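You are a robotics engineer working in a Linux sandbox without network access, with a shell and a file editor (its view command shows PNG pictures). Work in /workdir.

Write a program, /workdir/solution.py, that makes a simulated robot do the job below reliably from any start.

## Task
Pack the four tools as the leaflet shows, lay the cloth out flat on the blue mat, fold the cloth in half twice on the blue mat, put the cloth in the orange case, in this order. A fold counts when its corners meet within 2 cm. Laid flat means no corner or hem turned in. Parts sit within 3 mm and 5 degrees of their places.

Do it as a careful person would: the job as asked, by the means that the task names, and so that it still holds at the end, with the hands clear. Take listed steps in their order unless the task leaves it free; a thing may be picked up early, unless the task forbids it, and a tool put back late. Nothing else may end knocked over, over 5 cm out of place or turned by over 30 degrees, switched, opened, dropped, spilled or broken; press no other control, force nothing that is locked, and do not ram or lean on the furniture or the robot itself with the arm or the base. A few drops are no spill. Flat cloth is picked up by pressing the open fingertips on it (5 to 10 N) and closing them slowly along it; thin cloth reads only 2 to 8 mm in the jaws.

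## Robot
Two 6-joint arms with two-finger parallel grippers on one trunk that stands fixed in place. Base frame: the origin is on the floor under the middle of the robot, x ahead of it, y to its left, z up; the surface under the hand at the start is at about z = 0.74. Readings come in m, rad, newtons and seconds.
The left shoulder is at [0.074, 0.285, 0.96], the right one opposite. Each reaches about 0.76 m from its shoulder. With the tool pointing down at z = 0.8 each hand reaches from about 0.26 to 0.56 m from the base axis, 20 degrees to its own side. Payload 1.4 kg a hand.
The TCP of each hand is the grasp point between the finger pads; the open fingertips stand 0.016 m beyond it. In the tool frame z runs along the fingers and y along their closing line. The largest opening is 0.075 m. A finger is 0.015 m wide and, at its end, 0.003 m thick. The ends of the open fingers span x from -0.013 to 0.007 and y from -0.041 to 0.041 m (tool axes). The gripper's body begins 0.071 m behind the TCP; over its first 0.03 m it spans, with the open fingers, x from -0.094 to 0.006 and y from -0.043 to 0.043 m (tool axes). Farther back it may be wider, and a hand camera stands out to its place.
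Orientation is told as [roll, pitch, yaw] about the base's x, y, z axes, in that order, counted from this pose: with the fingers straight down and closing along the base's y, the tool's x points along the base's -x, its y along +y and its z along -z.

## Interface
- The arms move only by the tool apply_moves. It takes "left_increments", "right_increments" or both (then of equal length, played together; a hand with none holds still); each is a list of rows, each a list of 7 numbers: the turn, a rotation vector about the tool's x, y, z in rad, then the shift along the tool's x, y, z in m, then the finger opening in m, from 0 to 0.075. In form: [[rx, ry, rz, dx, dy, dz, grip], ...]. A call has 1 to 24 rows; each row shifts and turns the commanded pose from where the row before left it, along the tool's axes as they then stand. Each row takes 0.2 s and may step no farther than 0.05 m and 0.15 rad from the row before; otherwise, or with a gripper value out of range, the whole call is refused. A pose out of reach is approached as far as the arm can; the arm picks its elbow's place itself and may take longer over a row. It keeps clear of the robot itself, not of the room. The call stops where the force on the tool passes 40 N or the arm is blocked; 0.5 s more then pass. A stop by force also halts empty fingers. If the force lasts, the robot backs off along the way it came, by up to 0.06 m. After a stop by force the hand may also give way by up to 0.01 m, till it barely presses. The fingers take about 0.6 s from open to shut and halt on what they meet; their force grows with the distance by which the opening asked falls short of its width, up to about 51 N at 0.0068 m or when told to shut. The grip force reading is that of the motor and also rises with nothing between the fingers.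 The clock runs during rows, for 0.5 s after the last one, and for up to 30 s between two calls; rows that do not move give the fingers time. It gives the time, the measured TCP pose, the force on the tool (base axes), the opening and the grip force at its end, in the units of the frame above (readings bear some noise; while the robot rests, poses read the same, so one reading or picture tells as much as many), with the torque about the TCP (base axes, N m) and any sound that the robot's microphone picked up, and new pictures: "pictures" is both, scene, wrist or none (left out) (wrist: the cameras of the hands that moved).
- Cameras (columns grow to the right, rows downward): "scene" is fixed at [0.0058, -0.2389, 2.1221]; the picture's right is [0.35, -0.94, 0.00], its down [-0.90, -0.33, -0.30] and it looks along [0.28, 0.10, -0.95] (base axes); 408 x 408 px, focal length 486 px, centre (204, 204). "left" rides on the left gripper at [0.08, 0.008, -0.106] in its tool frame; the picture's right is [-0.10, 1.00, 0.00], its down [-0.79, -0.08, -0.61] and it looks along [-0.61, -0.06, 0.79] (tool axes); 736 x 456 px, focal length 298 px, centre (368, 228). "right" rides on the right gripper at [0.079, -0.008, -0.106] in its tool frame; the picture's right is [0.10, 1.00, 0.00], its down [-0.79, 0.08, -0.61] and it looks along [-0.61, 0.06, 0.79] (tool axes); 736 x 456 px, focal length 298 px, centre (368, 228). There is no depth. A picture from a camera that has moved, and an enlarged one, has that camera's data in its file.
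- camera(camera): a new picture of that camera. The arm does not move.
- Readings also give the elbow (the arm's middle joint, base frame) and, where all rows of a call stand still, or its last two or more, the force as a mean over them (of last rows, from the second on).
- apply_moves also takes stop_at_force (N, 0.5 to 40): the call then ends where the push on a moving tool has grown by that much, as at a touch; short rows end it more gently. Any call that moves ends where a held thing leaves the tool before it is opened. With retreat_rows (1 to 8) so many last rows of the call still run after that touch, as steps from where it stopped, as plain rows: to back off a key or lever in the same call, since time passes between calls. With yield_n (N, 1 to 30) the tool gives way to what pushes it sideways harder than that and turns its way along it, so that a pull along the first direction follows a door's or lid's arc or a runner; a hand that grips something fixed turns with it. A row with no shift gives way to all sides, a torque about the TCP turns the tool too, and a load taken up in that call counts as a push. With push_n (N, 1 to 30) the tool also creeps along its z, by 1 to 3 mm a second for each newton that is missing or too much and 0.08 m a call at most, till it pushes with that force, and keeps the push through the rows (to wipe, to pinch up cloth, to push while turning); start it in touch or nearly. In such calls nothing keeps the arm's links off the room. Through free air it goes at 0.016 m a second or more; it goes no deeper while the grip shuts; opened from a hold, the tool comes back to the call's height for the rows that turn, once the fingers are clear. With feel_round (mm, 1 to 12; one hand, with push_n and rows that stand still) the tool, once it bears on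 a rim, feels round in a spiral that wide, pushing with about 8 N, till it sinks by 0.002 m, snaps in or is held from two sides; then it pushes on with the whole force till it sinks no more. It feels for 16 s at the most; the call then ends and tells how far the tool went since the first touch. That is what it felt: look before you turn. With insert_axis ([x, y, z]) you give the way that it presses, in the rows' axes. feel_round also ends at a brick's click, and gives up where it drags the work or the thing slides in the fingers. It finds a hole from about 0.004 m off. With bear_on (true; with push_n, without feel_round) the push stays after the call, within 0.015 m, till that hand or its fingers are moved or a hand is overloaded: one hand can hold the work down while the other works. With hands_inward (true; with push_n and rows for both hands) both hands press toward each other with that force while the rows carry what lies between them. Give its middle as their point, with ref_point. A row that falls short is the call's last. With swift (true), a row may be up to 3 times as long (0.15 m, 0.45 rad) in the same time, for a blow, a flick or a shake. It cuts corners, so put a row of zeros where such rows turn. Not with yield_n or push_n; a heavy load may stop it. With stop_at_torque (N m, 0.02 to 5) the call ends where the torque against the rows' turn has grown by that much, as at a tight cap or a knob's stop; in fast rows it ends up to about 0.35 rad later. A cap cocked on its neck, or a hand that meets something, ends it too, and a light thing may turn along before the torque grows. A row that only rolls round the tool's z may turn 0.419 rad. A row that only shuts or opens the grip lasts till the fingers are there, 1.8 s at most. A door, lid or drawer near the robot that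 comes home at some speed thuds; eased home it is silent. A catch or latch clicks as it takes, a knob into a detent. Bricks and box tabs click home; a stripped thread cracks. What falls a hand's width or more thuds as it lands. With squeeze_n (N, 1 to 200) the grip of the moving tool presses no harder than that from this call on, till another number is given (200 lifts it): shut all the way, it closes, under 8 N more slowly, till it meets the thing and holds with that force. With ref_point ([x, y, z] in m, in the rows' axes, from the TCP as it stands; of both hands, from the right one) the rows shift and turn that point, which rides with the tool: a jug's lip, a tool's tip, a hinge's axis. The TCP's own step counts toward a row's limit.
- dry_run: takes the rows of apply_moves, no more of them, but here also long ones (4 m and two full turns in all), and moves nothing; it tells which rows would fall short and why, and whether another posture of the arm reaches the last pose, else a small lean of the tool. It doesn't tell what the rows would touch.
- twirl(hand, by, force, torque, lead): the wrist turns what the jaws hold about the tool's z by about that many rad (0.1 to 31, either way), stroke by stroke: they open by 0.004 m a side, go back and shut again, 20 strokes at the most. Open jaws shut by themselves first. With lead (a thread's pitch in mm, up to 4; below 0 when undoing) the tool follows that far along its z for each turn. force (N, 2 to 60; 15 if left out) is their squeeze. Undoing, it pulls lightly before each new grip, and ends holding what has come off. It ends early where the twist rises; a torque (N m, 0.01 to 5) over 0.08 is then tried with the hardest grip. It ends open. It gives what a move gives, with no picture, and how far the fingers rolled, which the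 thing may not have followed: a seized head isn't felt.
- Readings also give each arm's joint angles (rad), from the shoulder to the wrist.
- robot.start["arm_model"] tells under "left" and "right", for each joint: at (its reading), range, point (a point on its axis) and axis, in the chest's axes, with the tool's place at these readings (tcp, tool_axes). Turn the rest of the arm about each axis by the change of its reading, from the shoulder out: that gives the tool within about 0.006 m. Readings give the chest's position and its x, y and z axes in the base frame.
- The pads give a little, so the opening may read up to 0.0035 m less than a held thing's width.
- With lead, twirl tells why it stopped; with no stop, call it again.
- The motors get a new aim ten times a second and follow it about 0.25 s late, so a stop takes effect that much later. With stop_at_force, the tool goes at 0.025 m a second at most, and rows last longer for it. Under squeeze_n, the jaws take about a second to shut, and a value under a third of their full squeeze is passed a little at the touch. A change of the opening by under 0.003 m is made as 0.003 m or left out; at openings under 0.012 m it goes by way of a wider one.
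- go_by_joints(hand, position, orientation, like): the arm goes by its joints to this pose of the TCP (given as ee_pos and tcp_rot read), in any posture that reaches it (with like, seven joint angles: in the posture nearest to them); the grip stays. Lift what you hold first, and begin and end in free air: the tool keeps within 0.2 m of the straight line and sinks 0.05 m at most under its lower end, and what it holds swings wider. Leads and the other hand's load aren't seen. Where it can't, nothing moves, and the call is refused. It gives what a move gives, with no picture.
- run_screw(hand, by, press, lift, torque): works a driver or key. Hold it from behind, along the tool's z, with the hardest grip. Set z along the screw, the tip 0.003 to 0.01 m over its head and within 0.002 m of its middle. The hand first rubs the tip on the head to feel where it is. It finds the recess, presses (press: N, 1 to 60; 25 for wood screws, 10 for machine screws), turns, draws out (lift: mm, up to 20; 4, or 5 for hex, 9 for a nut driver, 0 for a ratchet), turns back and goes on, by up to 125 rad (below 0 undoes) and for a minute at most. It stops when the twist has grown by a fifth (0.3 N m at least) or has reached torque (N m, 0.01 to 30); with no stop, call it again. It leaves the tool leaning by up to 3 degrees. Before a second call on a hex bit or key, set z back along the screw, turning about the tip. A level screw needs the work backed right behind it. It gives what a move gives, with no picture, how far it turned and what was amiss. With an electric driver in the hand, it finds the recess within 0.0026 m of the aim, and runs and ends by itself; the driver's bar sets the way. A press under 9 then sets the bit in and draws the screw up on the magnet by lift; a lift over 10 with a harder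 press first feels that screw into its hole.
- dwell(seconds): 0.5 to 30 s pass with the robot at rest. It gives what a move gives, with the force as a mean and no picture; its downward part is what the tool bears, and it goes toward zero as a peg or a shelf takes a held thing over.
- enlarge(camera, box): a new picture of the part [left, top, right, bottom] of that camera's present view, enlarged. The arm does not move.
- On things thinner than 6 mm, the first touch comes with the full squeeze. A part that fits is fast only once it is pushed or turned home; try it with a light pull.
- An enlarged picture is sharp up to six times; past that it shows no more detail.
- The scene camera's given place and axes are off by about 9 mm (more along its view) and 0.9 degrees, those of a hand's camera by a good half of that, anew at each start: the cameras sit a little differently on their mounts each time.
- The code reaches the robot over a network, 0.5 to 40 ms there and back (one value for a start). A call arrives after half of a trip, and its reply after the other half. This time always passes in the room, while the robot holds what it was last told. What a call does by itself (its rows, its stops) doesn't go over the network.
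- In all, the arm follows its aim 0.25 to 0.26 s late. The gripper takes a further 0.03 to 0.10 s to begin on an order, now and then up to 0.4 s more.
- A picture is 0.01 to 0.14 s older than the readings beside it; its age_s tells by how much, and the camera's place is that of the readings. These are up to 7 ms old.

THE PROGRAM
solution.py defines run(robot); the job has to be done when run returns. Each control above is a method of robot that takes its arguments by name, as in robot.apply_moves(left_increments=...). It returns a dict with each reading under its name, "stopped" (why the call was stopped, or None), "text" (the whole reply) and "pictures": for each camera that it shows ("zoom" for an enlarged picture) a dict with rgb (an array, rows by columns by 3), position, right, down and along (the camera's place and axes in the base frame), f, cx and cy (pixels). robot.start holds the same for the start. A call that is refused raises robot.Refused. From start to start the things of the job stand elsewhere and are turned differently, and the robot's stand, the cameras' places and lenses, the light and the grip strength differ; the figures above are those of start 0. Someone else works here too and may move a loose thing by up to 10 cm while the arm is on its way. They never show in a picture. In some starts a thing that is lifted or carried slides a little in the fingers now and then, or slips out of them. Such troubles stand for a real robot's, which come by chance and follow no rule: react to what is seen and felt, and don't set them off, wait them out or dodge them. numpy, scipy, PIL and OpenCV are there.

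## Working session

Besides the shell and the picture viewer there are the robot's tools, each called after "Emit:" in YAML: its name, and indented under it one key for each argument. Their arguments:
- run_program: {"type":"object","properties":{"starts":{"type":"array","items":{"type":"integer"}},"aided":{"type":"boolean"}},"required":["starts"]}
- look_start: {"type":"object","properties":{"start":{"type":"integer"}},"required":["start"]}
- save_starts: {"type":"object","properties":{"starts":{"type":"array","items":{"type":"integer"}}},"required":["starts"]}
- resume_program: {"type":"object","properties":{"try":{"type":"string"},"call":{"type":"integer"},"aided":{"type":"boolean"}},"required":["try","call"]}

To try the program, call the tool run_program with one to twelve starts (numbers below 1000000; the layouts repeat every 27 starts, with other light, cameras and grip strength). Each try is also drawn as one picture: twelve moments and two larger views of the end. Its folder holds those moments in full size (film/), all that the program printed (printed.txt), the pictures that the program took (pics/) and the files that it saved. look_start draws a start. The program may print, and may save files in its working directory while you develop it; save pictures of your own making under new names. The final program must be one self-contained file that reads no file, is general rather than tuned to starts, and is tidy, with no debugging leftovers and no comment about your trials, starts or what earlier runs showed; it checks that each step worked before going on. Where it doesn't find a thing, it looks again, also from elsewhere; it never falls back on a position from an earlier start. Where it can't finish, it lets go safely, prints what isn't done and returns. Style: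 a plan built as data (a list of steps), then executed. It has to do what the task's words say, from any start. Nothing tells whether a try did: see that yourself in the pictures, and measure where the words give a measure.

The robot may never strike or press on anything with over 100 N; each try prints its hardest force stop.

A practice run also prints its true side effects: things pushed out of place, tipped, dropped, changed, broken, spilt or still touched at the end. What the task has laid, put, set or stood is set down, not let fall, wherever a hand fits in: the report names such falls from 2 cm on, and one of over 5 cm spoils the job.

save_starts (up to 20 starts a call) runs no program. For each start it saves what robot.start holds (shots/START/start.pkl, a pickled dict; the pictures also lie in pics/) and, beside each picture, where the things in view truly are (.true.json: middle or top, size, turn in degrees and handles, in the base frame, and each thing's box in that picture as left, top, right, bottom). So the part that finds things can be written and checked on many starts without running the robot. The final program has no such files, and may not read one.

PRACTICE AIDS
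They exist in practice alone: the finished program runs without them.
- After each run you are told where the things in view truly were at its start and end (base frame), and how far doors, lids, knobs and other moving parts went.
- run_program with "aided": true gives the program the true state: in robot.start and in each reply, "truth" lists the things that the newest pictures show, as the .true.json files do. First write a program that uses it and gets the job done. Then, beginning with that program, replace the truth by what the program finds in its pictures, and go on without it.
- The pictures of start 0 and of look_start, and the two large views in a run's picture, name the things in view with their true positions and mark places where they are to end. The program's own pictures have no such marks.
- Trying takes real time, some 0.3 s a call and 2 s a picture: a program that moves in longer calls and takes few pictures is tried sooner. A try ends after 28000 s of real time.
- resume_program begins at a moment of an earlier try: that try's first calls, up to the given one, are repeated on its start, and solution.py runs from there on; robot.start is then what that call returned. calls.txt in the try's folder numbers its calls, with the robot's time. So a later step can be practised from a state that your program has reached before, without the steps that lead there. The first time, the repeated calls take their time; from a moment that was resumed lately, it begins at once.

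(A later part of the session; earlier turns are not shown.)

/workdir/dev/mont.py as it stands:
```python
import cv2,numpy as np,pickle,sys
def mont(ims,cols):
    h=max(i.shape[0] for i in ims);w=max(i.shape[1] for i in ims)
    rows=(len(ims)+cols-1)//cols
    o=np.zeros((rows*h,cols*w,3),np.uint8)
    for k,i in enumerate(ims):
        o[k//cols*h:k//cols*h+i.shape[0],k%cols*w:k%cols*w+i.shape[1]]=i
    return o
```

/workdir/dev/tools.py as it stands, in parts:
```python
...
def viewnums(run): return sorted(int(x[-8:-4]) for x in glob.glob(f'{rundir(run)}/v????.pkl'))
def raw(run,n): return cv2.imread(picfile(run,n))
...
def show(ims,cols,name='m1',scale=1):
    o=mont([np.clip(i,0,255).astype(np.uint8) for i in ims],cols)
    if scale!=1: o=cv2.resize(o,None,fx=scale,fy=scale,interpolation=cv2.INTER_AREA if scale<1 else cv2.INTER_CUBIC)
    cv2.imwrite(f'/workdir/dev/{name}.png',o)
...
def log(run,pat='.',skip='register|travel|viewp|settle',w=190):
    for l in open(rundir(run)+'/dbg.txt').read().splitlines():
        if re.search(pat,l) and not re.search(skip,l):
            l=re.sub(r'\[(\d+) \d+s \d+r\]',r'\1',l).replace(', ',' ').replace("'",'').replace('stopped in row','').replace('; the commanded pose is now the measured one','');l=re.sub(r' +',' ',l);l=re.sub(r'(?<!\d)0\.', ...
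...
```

```bash
cd /workdir/dev; cat tools.py mock.py q1.py; ls ../runs ../shots | head -100
```

```text
import glob,pickle,json,os,re,sys
from sol import *
from mont import mont
np.set_printoptions(precision=3,suppress=True,linewidth=160)
def rundir(r): return r if r.startswith('/') else '/workdir/runs/'+r.replace('_s','_start').replace('starttart','start')
def picfile(run,n):
    ns=viewnums(run);f=sorted(glob.glob(f'{rundir(run)}/pics/*.png'),key=lambda x:int(os.path.basename(x).split('_')[0]));return f[len(f)-len(ns)+ns.index(n)]
def viewnums(run): return sorted(int(x[-8:-4]) for x in glob.glob(f'{rundir(run)}/v????.pkl'))
def raw(run,n): return cv2.imread(picfile(run,n))
def getview(run,n):
    d=pickle.load(open(f'{rundir(run)}/v{n:04d}.pkl','rb'));f=picfile(run,n);j=json.load(open(f[:-4]+'.json'));j['rgb']=cv2.imread(f)[:,:,::-1]
    v=View(j,d['gain']);v.p,v.R=d['p'],d['R'];v.d=d;v.n=n
    return v
def show(ims,cols,name='m1',scale=1):
    o=mont([np.clip(i,0,255).astype(np.uint8) for i in ims],cols)
    if scale!=1: o=cv2.resize(o,None,fx=scale,fy=scale,interpolation=cv2.INTER_AREA if scale<1 else cv2.INTER_CUBIC)
    cv2.imwrite(f'/workdir/dev/{name}.png',o)
def ortho(v,x0,x1,y0,y1,z,res):
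    X,Y=np.meshgrid(np.arange(x1,x0,-res),np.arange(y1,y0,-res),indexing='ij')
    return v.sample(v.rgb,v.pixels(at(np.dstack([X,Y]),z)))[...,::-1].copy()
def fit(im,w=736,h=456):
    s=min(w/im.shape[1],h/im.shape[0]);im=cv2.resize(im,None,fx=s,fy=s,interpolation=cv2.INTER_AREA if s<1 else cv2.INTER_CUBIC)
    return cv2.copyMakeBorder(im,0,max(0,h-im.shape[0]),0,max(0,w-im.shape[1]),0)[:h,:w]
def checkpoints(run): return sorted(int(x[-8:-4]) for x in glob.glob(f'{rundir(run)}/state????.pkl'))
def topview(run,n,c=None,half=0.26,res=0.0013,z=0.745):
    v=getview(run,n);t=v.d['truth'].get('cloth');c=v.d['mat'] if c is None else c
    im=np.ascontiguousarray(ortho(v,c[0]-half,c[0]+half,c[1]-half,c[1]+half,z,res))
    if t:
        for k,p in enumerate(t['own_corners']): u=(int((c[1]+half-p[1])/res),int((c[0]+half-p[0])/res));cv2.circle(im,u,2,(0,0,255),-1);cv2.putText(im,str(k),u,0,0.5,(0,0,255),1)
    cv2.putText(im,f'{run[-7:]} {n}',(2,14),0,0.5,(255,255,255),1);return im
def log(run,pat='.',skip='register|travel|viewp|settle',w=190):
    for l in open(rundir(run)+'/dbg.txt').read().splitlines():
        if re.search(pat,l) and not re.search(skip,l):
            l=re.sub(r'\[(\d+) \d+s \d+r\]',r'\1',l).replace(', ',' ').replace("'",'').replace('stopped in row','').replace('; the commanded pose is now the measured one','');l=re.sub(r' +',' ',l);l=re.sub(r'(?<!\d)0\.','.',l);print(l[:w])
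DBG.dump=lambda *a:None
DBG.log=lambda *a:None
def fullview(run,n):
    v=getview(run,n);d=v.d;h=d['hand'];sol=[]
    for k,((p,R),o) in d['poses'].items():
        sol+=[s@R.T+p for s in finger_solids(o)+HAND_BODY+HAND_CAMERA*(k!=h)]
    v.blocked=grown(v.shadow(sol+[PLATFORM]),v.f/45);return v
def drawsheet(run,S,n,c=None,half=0.26,res=0.0019,corners=True):
    c=S.middle if c is None else c;im=topview(run,n,c,half,res)
    px=lambda p:np.round(np.c_[(c[1]+half-np.atleast_2d(p)[:,1])/res,(c[0]+half-np.atleast_2d(p)[:,0])/res]).astype(np.int32)
    cv2.polylines(im,[px(S.rim)],True,(0,0,0),1)
    for u in px(S.hidden) if len(S.hidden) else []: cv2.circle(im,tuple(u),1,(255,0,255))
    for k in S.corners() if corners else []:
        u=px(k.point)[0];good=k.flaw<1;cv2.circle(im,tuple(u),4,(0,255,0) if good else (255,255,255),1)
        if k.flaw<2: cv2.putText(im,f'{k.flaw:.1f}',tuple(u+[4,12]),0,0.4,(255,255,255),1)
        if good:
            for s in k.stretches: cv2.line(im,tuple(u),tuple(px(s[-1])[0]),(0,255,0),1)
    return im
def sheets(run): return sorted(int(x[-8:-4]) for x in glob.glob(f'{rundir(run)}/sheet????.pkl'))
def sheetpic(run,n,half=0.26,res=0.0019,k=-1):
    d=pickle.load(open(f'{rundir(run)}/sheet{n:04d}.pkl','rb'));V=[fullview(run,i) for i in d['views']]
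    return drawsheet(run,Sheet(V),d['views'][k],half=half,res=res)
"""Kinematic stand-in: perfect tracking, flat-shaded pictures. Only for catching slips in the code."""
import sys,os,pickle,glob,json,runpy,time,copy
import numpy as np,cv2
from scipy.spatial.transform import Rotation
import sol as S
def truths(n):
    T={}
    for f in glob.glob(f'/workdir/shots/{n}/pics/*.true.json'):
        j=json.load(open(f));j=j if isinstance(j,list) else j.get('things',j)
        for x in j: T[x['name']]=x
    m=T['blue mat']['top']
    T.setdefault('case leaflet',dict(name='case leaflet',centre=[m[0]+0.34,m[1],0.87],yaw=-90))
    T.setdefault('service case',dict(name='service case',centre=[m[0]-0.035,m[1]-0.335,0.758],yaw=-90))
    return T
class Refused(Exception): pass
class Mock:
    Refused=Refused
    def __init__(s,n,aided=True):
        s.start=pickle.load(open(f'/workdir/shots/{n}/start.pkl','rb'));s.T=truths(n);s.t=0;s.aided=aided
        s.arm={h:S.Arm(h,s.start) for h in S.SIDE};s.cmd={h:s.arm[h].reading for h in S.SIDE};s.w={h:0.075 for h in S.SIDE};s.extra=None
        if aided: s.start['truth']=list(s.T.values())
    def pose(s,h):
        p,R=s.cmd[h];q=S.inverse(h,p,R);a=s.arm[h]
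        for _ in range(4):
            tp,tR,pts,ax=a.true_pose(q);tip=tp+0.016*tR[:,2]
            if tip[2]>=0.7415: break
            J=np.cross(ax,tip-pts)[:,2];q=q+J/S.STIFFNESS*(0.742-tip[2])/(J*J/S.STIFFNESS).sum()
        return S.forward(h,q)[:2]
    def reply(s):
        r=dict(stopped=None,time_s=s.t,text='',pictures={})
        if s.aided: r['truth']=list(s.T.values())
        for h in s.cmd:
            p,R=s.pose(h);q=S.inverse(h,p,R)
            r.update({h+'_ee_pos':list(p),h+'_tcp_rot':list(Rotation.from_matrix(R@S.DOWN).as_euler('xyz')),h+'_contact_force':[0,0,0],h+'_opening':max(s.w[h],0.002),h+'_grip_force':0,h+'_wrist_torque':[0,0,0],h+'_joint angles':list(np.insert(q,2,0))})
        return r
    def apply_moves(s,left_increments=None,right_increments=None,**k):
        if left_increments and right_increments: assert len(left_increments)==len(right_increments)
        f=3 if k.get('swift') else 1
        for h,rows in(('left',left_increments),('right',right_increments)):
            if rows is None: continue
            assert 1<=len(rows)<=24;json.dumps(rows);json.dumps(k)
            for r in rows:
                assert S.norm(np.array(r[:3]))<=0.15*f and S.norm(np.array(r[3:6]))<=0.05*f and 0<=r[6]<=0.075,r
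                p,R=s.cmd[h];s.cmd[h]=(p+R@r[3:6],R@S.exp_rot(r[:3]));s.w[h]=r[6]
                if S.joint_room(S.inverse(h,*s.cmd[h]))<-0.01: print('MOCK: out of reach',h,np.round(s.cmd[h][0],3))
        s.cloth()
        s.t+=0.5+0.2*len(left_increments or right_increments)
        return s.reply()
    def cloth(s):
        r=s.reply();[a.read(r) for a in s.arm.values()];tip={h:s.arm[h].tip for h in S.SIDE};st=s.__dict__.setdefault('held',{})
        if 'cloth' not in s.T: return
        def put(c): s.T['cloth']=dict(s.T['cloth'],own_corners=S.at(np.array(c),0.744).tolist())
        C=np.array(s.T['cloth']['own_corners'])[:,:2];gone=[h for h in st if s.w[h]>0]
        for h in S.SIDE:
            if s.w[h]==0 and tip[h][2]<0.76 and h not in st: st[h]=[tip[h],0]
            if h in st: st[h][1]=max(st[h][1],tip[h][2]);s.top=max(getattr(s,'top',0),tip[h][2])
        if list(st)==['left'] and s.w['left']==0 and st['left'][1]>1.1 and tip['left'][2]<0.8: put(tip['left'][:2]+[[0,0],[0.06,-0.33],[0,-0.39],[-0.06,-0.33]])
        if gone:
            mid=sum(tip[h] for h in gone)[:2]/len(gone);d=mid-sum(st[h][0] for h in gone)[:2]/len(gone);lo,hi=C.min(0),C.max(0);c=(lo+hi)/2
            if len(gone)==2 and st['left'][1]>1.1: put(mid+[[-0.02,0.2],[-0.02,-0.2],[0.18,0],[0.18,0.001]])
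            elif len(gone)==2 and st['left'][1]>1.0: put(mid+S.rectangle([0.15,0.15])+[0.135 if mid[0]<0.4 else -0.135,0]);s.stage=0
            elif (hi-lo).max()>0.2:
                put(mid+[-0.075,0]+S.rectangle([0.075,0.15]) if len(gone)==2 else mid+[0,0.075]+S.rectangle([0.075,0.075]))
            else: put(np.array(s.T['service case']['centre'][:2])+[-0.037,0]+S.rectangle([0.075,0.075]))
            st.clear()
    def go_by_joints(s,hand,position,orientation):
        s.cmd[hand]=(np.array(position),Rotation.from_euler('xyz',orientation).as_matrix()@S.DOWN);return s.reply()
    def dwell(s,seconds): s.t+=seconds;return s.reply()
    def render(s,h,win=None):
        if h=='scene': return s.start['pictures']['scene']
        a=s.arm[h];a.read(s.reply());p,R,_=a.camera(a.q,a.travel);f,cx,cy=297.6,368,228
        if win is not None: k=736/(win[2]-win[0]);f,cx,cy=f*k,(cx-win[0])*k,(cy-win[1])*k
        pic=dict(rgb=np.full((456,736,3),150,np.uint8),f=f,cx=cx,cy=cy,position=p,right=R[:,0],down=R[:,1],along=R[:,2]);v=S.View(pic,1.0);im=pic['rgb']
        im[v.shadow([S.at(S.rectangle(S.MAT_HALF)+s.T['blue mat']['top'][:2],S.MAT_Z)])]=(40,90,160)
        if 'cloth' in s.T: im[v.shadow([np.array(s.T['cloth']['own_corners'])])]=(200,180,40)
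        if s.extra: s.extra(v,im)
        im[v.shadow(a.solids(False))]=50
        return pic
    def camera(s,camera): return dict(pictures={camera:s.render(camera)})
    def enlarge(s,camera,box): return dict(pictures={'zoom':s.render(camera,box)})
def mock_of(n):
    if ':' not in n: return Mock(int(n))
    r,c=n.split(':');m=Mock(int(r.split('start')[1]));st=pickle.load(open(f'/workdir/runs/{r}/state{int(c):04d}.pkl','rb'));m.T.update(st['truth'])
    for h,d in st['arms'].items(): m.cmd[h]=d['command'];m.w[h]=d['grip'];m.arm[h].model=d['model'];m.start[h+'_ee_pos']=d['reading'][0]
    m.start['time_s']=m.t=st.get('t',0);m.start['truth']=list(m.T.values());return m
if __name__=='__main__':
    os.makedirs('/tmp/mock',exist_ok=True);os.chdir('/tmp/mock')
    for n in sys.argv[1:]:
        for f in glob.glob('/tmp/mock/*'): os.remove(f)
        t=time.time();m=mock_of(n);runpy.run_path('/workdir/solution.py')['run'](m);print(n,'sim',round(m.t),'cpu',round(time.time()-t))
from tools import *
r='018_start21';log(r,'flat|PINCH|TROUB|!!|cloth|edge|shut',w=170)
ns=viewnums(r);print(ns)
show([raw(r,n)[0:400,90:650] for n in ns if n>86],7,scale=0.5)
../runs:
002_start1
004_start16
005_start16
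006_start16
006_start21
006_start3
007_start23
008_start16
008_start2
008_start9
009_start16
009_start9
010_start16
010_start2
010_start21
010_start23
010_start3
010_start9
011_start16
011_start2
011_start21
011_start23
011_start3
011_start9
012_start16
012_start2
012_start21
012_start23
012_start3
012_start9
013_start21
014_start21
015_start21
016_start21
017_start21
018_start21

../shots:
0
1
10
11
12
13
14
15
16
17
18
19
2
20
21
22
23
24
25
26
27
28
29
3
4
5
6
7
8
9
```

```bash
cd /workdir/dev; python -c "
from tools import *
log('018_start21','flat|PINCH|TROUB|!!|cloth|edge|shut',w=170)
print()
log('017_start21','flat|PINCH|TROUB|!!|cloth|edge',w=170)
print(viewnums('017_start21'))
"; cat ../runs/018_start21/printed.txt | tail -20; ls ../runs/018_start21 | head -50
```

```text
79 edge [[.588 -.078] [.552 .223]] [True np.True_]
84 shut {right: (.0065 [-3.0 -14.0 -1.0]) left: (.0 [-3.0 9.0 1.0])}
85 !! STOP 4 (left hand): the held thing left the tool
86 PINCH 0 {right: (.0019 True 7 23 [.565 -.051]) left: (.0 True 7 5 [.539 .194])}
92 shut {left: (.0019 [-4.0 16.0 1.0])}
93 PINCH 1 {left: (.0019 True 7 5 [.541 .19])}
95 cloth hung [[212 194 818] [268 162 1074] [259 -61 1084] [207 -104 839]] .14 1.102
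96 cloth laid [[364 200 743] [578 159 743] [572 -60 753] [359 -110 751]] .62 .775
103 cloth released [[364 200 743] [562 166 743] [573 -90 745] [359 -110 751]] .64 .775
106 flat? [.22 .313 .22 .313] [.008 .03 .018 .005] .692 -.031 -.03
106 flat False
107 edge [[.369 .196] [.364 -.107]] [True np.True_]
112 shut {left: (.0019 [-1.0 9.0 1.0]) right: (.0019 [-1.0 -9.0 1.0])}
113 PINCH 0 {left: (.0019 True -1 0 [.382 .168]) right: (.0019 True -1 0 [.378 -.079])}
116 cloth hung [[607 157 1066] [593 171 861] [611 -107 849] [602 -68 1065]] .12 1.113
117 cloth laid [[275 172 743] [480 172 743] [488 -101 745] [271 -75 746]] .63 .782
124 cloth released [[278 205 743] [480 172 743] [488 -101 745] [271 -96 743]] .67 .782
127 flat? [.243 .302 .243 .302] [.007 .026 .025 .005] .709 -.01 -.01
127 flat False
133 shut {left: (.0019 [.0 2.0 1.0]) right: (.0014 [-4.0 -2.0 1.0])}
134 PINCH 0 {left: (.0019 False -91 0 [.394 .177]) right: (.0008 False 89 0 [.381 -.073])}
137 cloth hung [[320 180 743] [312 176 825] [310 -91 815] [290 -117 758]] .13 .93
140 cloth laid [[318 178 743] [428 177 758] [442 -87 743] [320 -106 743]] .49 .777
142 cloth released [[318 178 743] [428 180 758] [440 -86 744] [321 -107 743]] .52 .773
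151 shut {right: (.0016 [-1.0 -.0 -.0])}
152 PINCH 0 {right: (.0016 False 0 5 [.414 .041])}
154 cloth hung [[358 138 763] [454 159 751] [463 11 743] [370 122 743]] .15 .931
157 cloth laid [[339 96 743] [450 134 743] [466 16 745] [355 127 743]] .2 .795
159 cloth released [[340 99 743] [450 134 743] [467 16 745] [356 127 743]] .21 .795

81 flat? [.28 .309 .28 .309] [.021 .002 .021 .012] .891 -.037 .05
81 edge [[.586 -.078] [.553 .221]] [True np.True_]
87 PINCH 0 {right: (.0019 True 87 28 [.557 -.07]) left: (.0019 True -84 0 [.527 .204])}
90 cloth hung [[241 200 793] [259 200 1046] [247 -97 1049] [242 -90 795]] .12 1.075
91 cloth laid [[314 213 748] [544 202 743] [538 -98 748] [331 -98 751]] .71 .774
93 cloth released [[314 213 748] [547 207 743] [534 -100 743] [331 -98 751]] .75 .772
99 flat? [.261 .312 .261 .312] [.022 .02 .006 .006] .805 -.047 -.01
99 edge [[.32 .212] [.336 -.096]] [True np.True_]
100 !! right hand out of reach approached as far as the arm can: row 3 (row 3: the arm would meet the other arm; short by .004 m and .017 rad)
103 !! right hand out of reach approached as far as the arm can: row 1 (row 1: the arm would meet the other arm; short by .012 m and .07 rad)
105 PINCH 0 {right: (.0 True 93 0 [.363 -.08]) left: (.0 True -87 0 [.348 .199])}
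113 PINCH 1 {right: (.0019 True 93 0 [.367 -.08]) left: (.0019 True -87 0 [.352 .199])}
116 cloth hung [[607 202 1027] [603 220 817] [617 -89 792] [608 -101 1034]] .12 1.072
117 cloth laid [[286 201 752] [519 215 743] [538 -93 748] [312 -105 743]] .73 .773
119 cloth released [[282 198 743] [519 215 743] [538 -93 748] [290 -97 743]] .83 .768
123 flat? [.267 .316 .267 .316] [.014 .007 .014 .011] .887 -.006 .06
123 edge [[.539 -.09] [.514 .212]] [True np.True_]
129 PINCH 0 {right: (.0019 True 95 0 [.51 -.079]) left: (.0019 True -85 0 [.488 .196])}
132 cloth hung [[258 207 796] [251 204 1046] [255 -104 1049] [240 -102 801]] .09 1.077
133 cloth laid [[324 208 751] [541 208 742] [540 -106 743] [331 -100 756]] .7 .772
135 cloth released [[324 208 751] [545 205 743] [542 -106 743] [331 -100 756]] .8 .771
141 flat? [.252 .319 .252 .319] [.017 .002 .007 .011] .856 -.039 .0
141 edge [[.33 .206] [.339 -.099]] [np.True_ True]
147 PINCH 0 {right: (.0019 True 92 0 [.366 -.085]) left: (.0019 True -88 0 [.358 .193])}
150 cloth hung [[601 204 1052] [599 205 812] [609 -109 805] [596 -66 1044]] .09 1.082
151 cloth laid [[295 204 743] [506 207 743] [523 -107 743] [288 -69 747]] .76 .766
153 cloth released [[273 193 743] [506 207 743] [522 -107 743] [278 -64 743]] .84 .762
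157 flat? [.262 .317 .262 .317] [.022 .003 .007 .005] .897 -.007 .04
157 edge [[.535 -.105] [.52 .208]] [True np.True_]
163 PINCH 0 {right: (.0019 True 93 0 [.507 -.093]) left: (.0019 True -87 0 [.493 .193])}
166 cloth hung [[261 205 823] [255 202 1045] [239 -98 1043] [254 -95 823]] .11 1.085
167 cloth laid [[366 205 747] [537 203 746] [539 -107 744] [362 -96 754]] .63 .767
169 cloth released [[366 205 747] [540 201 750] [576 -108 743] [362 -96 754]] .67 .763
175 flat? [.227 .318 .227 .318] [.017 .003 .004 .015] .745 -.038 .01
175 edge [[.374 .206] [.367 -.092]] [np.True_ True]
181 PINCH 0 {left: (.0 True -91 0 [.402 .192]) right: (.0019 True 89 0 [.395 -.079])}
188 PINCH 1 {left: (.0019 True -91 0 [.406 .191])}
190 cloth hung [[599 199 1052] [596 201 814] [608 -109 805] [599 -100 1045]] .1 1.082
191 cloth laid [[295 201 743] [499 198 743] [522 -109 743] [298 -110 746]] .71 .769
193 cloth released [[272 190 743] [499 198 743] [522 -109 743] [276 -102 743]] .81 .764
197 flat? [.263 .317 .263 .317] [.009 .002 .015 .006] .905 -.006 .04
197 edge [[.537 -.107] [.512 .203]] [True np.True_]
203 PINCH 0 {right: (.0019 True 95 0 [.508 -.096]) left: (.0019 True -85 0 [.485 .186])}
206 cloth hung [[257 204 817] [246 199 1042] [256 -102 1045] [248 -103 828]] .11 1.086
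207 cloth laid [[345 204 749] [530 201 743] [539 -104 742] [341 -94 746]] .64 .77
209 cloth released [[345 204 749] [533 201 751] [540 -104 749] [341 -94 746]] .69 .769
215 flat? [.243 .321 .243 .321] [.011 .003 .015 .013] .783 -.039 -.01
215 edge [[.348 .201] [.345 -.092]] [True np.True_]
221 PINCH 0 {left: (.0019 True -91 0 [.384 .185]) right: (.0022 True 89 0 [.373 -.078])}
224 cloth hung [[605 198 1046] [577 206 834] [589 -99 818] [595 -85 1045]] .11 1.086
225 cloth laid [[301 198 744] [485 202 743] [487 -95 743] [301 -92 743]] .66 .774
227 cloth released [[283 188 742] [485 202 743] [487 -95 743] [289 -86 743]] .76 .76
231 flat? [.25 .316 .25 .316] [.013 .012 .01 .015] .834 -.01 .04
231 edge [[.509 -.1] [.499 .211]] [True np.True_]
237 PINCH 0 {right: (.0019 True 92 0 [.48 -.087]) left: (.0016 True -88 0 [.472 .196])}
240 cloth hung [[244 206 834] [257 186 1041] [249 -105 1039] [248 -89 827]] .11 1.082
241 cloth laid [[384 206 743] [537 188 743] [538 -106 743] [346 -79 743]] .68 .771
243 cloth released [[384 206 743] [538 184 747] [538 -106 744] [346 -79 743]] .71 .765
249 flat? [.243 .316 .243 .316] [.005 .004 .023 .01 ] .775 -.039 -.04
249 edge [[.359 .209] [.344 -.092]] [np.True_ True]
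255 PINCH 0 {left: (.0016 True -93 0 [.39 .196]) right: (.0019 True 87 0 [.372 -.08])}
258 cloth hung [[617 201 1028] [588 201 847] [591 -104 844] [600 -87 1035]] .1 1.083
259 cloth laid [[314 199 743] [468 199 743] [453 -103 743] [298 -93 743]] .62 .771
261 cloth released [[314 199 743] [468 199 743] [453 -103 743] [293 -90 743]] .63 .776
 sheet=flatten(rig,sheet,np.array([1.0,0]))
 File "solution.py" line 1325 in flatten
 raise Trouble("the cloth does not lie flat")
<run_path>.Trouble: the cloth does not lie flat
[78, 79, 81, 83, 84, 88, 89, 95, 96, 98, 101, 102, 106, 107, 109, 110, 114, 115, 121, 122, 125, 126, 130, 131, 137, 138, 140, 143, 144, 148, 149, 155, 156, 159, 160, 164, 165, 171, 172, 174, 177, 178, 182, 183, 185, 189, 195, 196, 199, 200, 204, 205, 211, 212, 214, 217, 218, 222, 223, 229, 230, 233, 234, 238, 239, 245, 246, 248, 251, 252, 256, 257, 263, 264]
r/runs/012_start21/state0075.pkl
calls.txt
dbg.txt
film
film.png
pics
printed.txt
sheet0079.pkl
sheet0106.pkl
sheet0127.pkl
sheet0145.pkl
sheet0162.pkl
solution.py
state0107.pkl
state0128.pkl
state0146.pkl
state0163.pkl
v0078.pkl
v0079.pkl
v0081.pkl
v0082.pkl
v0087.pkl
v0088.pkl
v0090.pkl
v0094.pkl
v0098.pkl
v0099.pkl
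v0101.pkl
v0102.pkl
v0105.pkl
v0106.pkl
v0109.pkl
v0110.pkl
v0114.pkl
v0115.pkl
v0119.pkl
v0120.pkl
v0122.pkl
v0123.pkl
v0126.pkl
v0127.pkl
v0130.pkl
v0131.pkl
v0135.pkl
v0136.pkl
v0138.pkl
v0139.pkl
v0144.pkl
v0145.pkl
v0149.pkl
v0153.pkl
```

```bash
cd /workdir/dev; ls ../runs/017_start21/film; python -c "
from tools import *
r='017_start21'
show([raw(r,n) for n in [88,89,95,96,114,115,121,122,137]],3,scale=0.8)
"
```

```text
00_107s.png
01_122s.png
02_138s.png
03_157s.png
04_178s.png
05_198s.png
06_233s.png
07_260s.png
08_290s.png
09_327s.png
10_366s.png
11_404s.png
```

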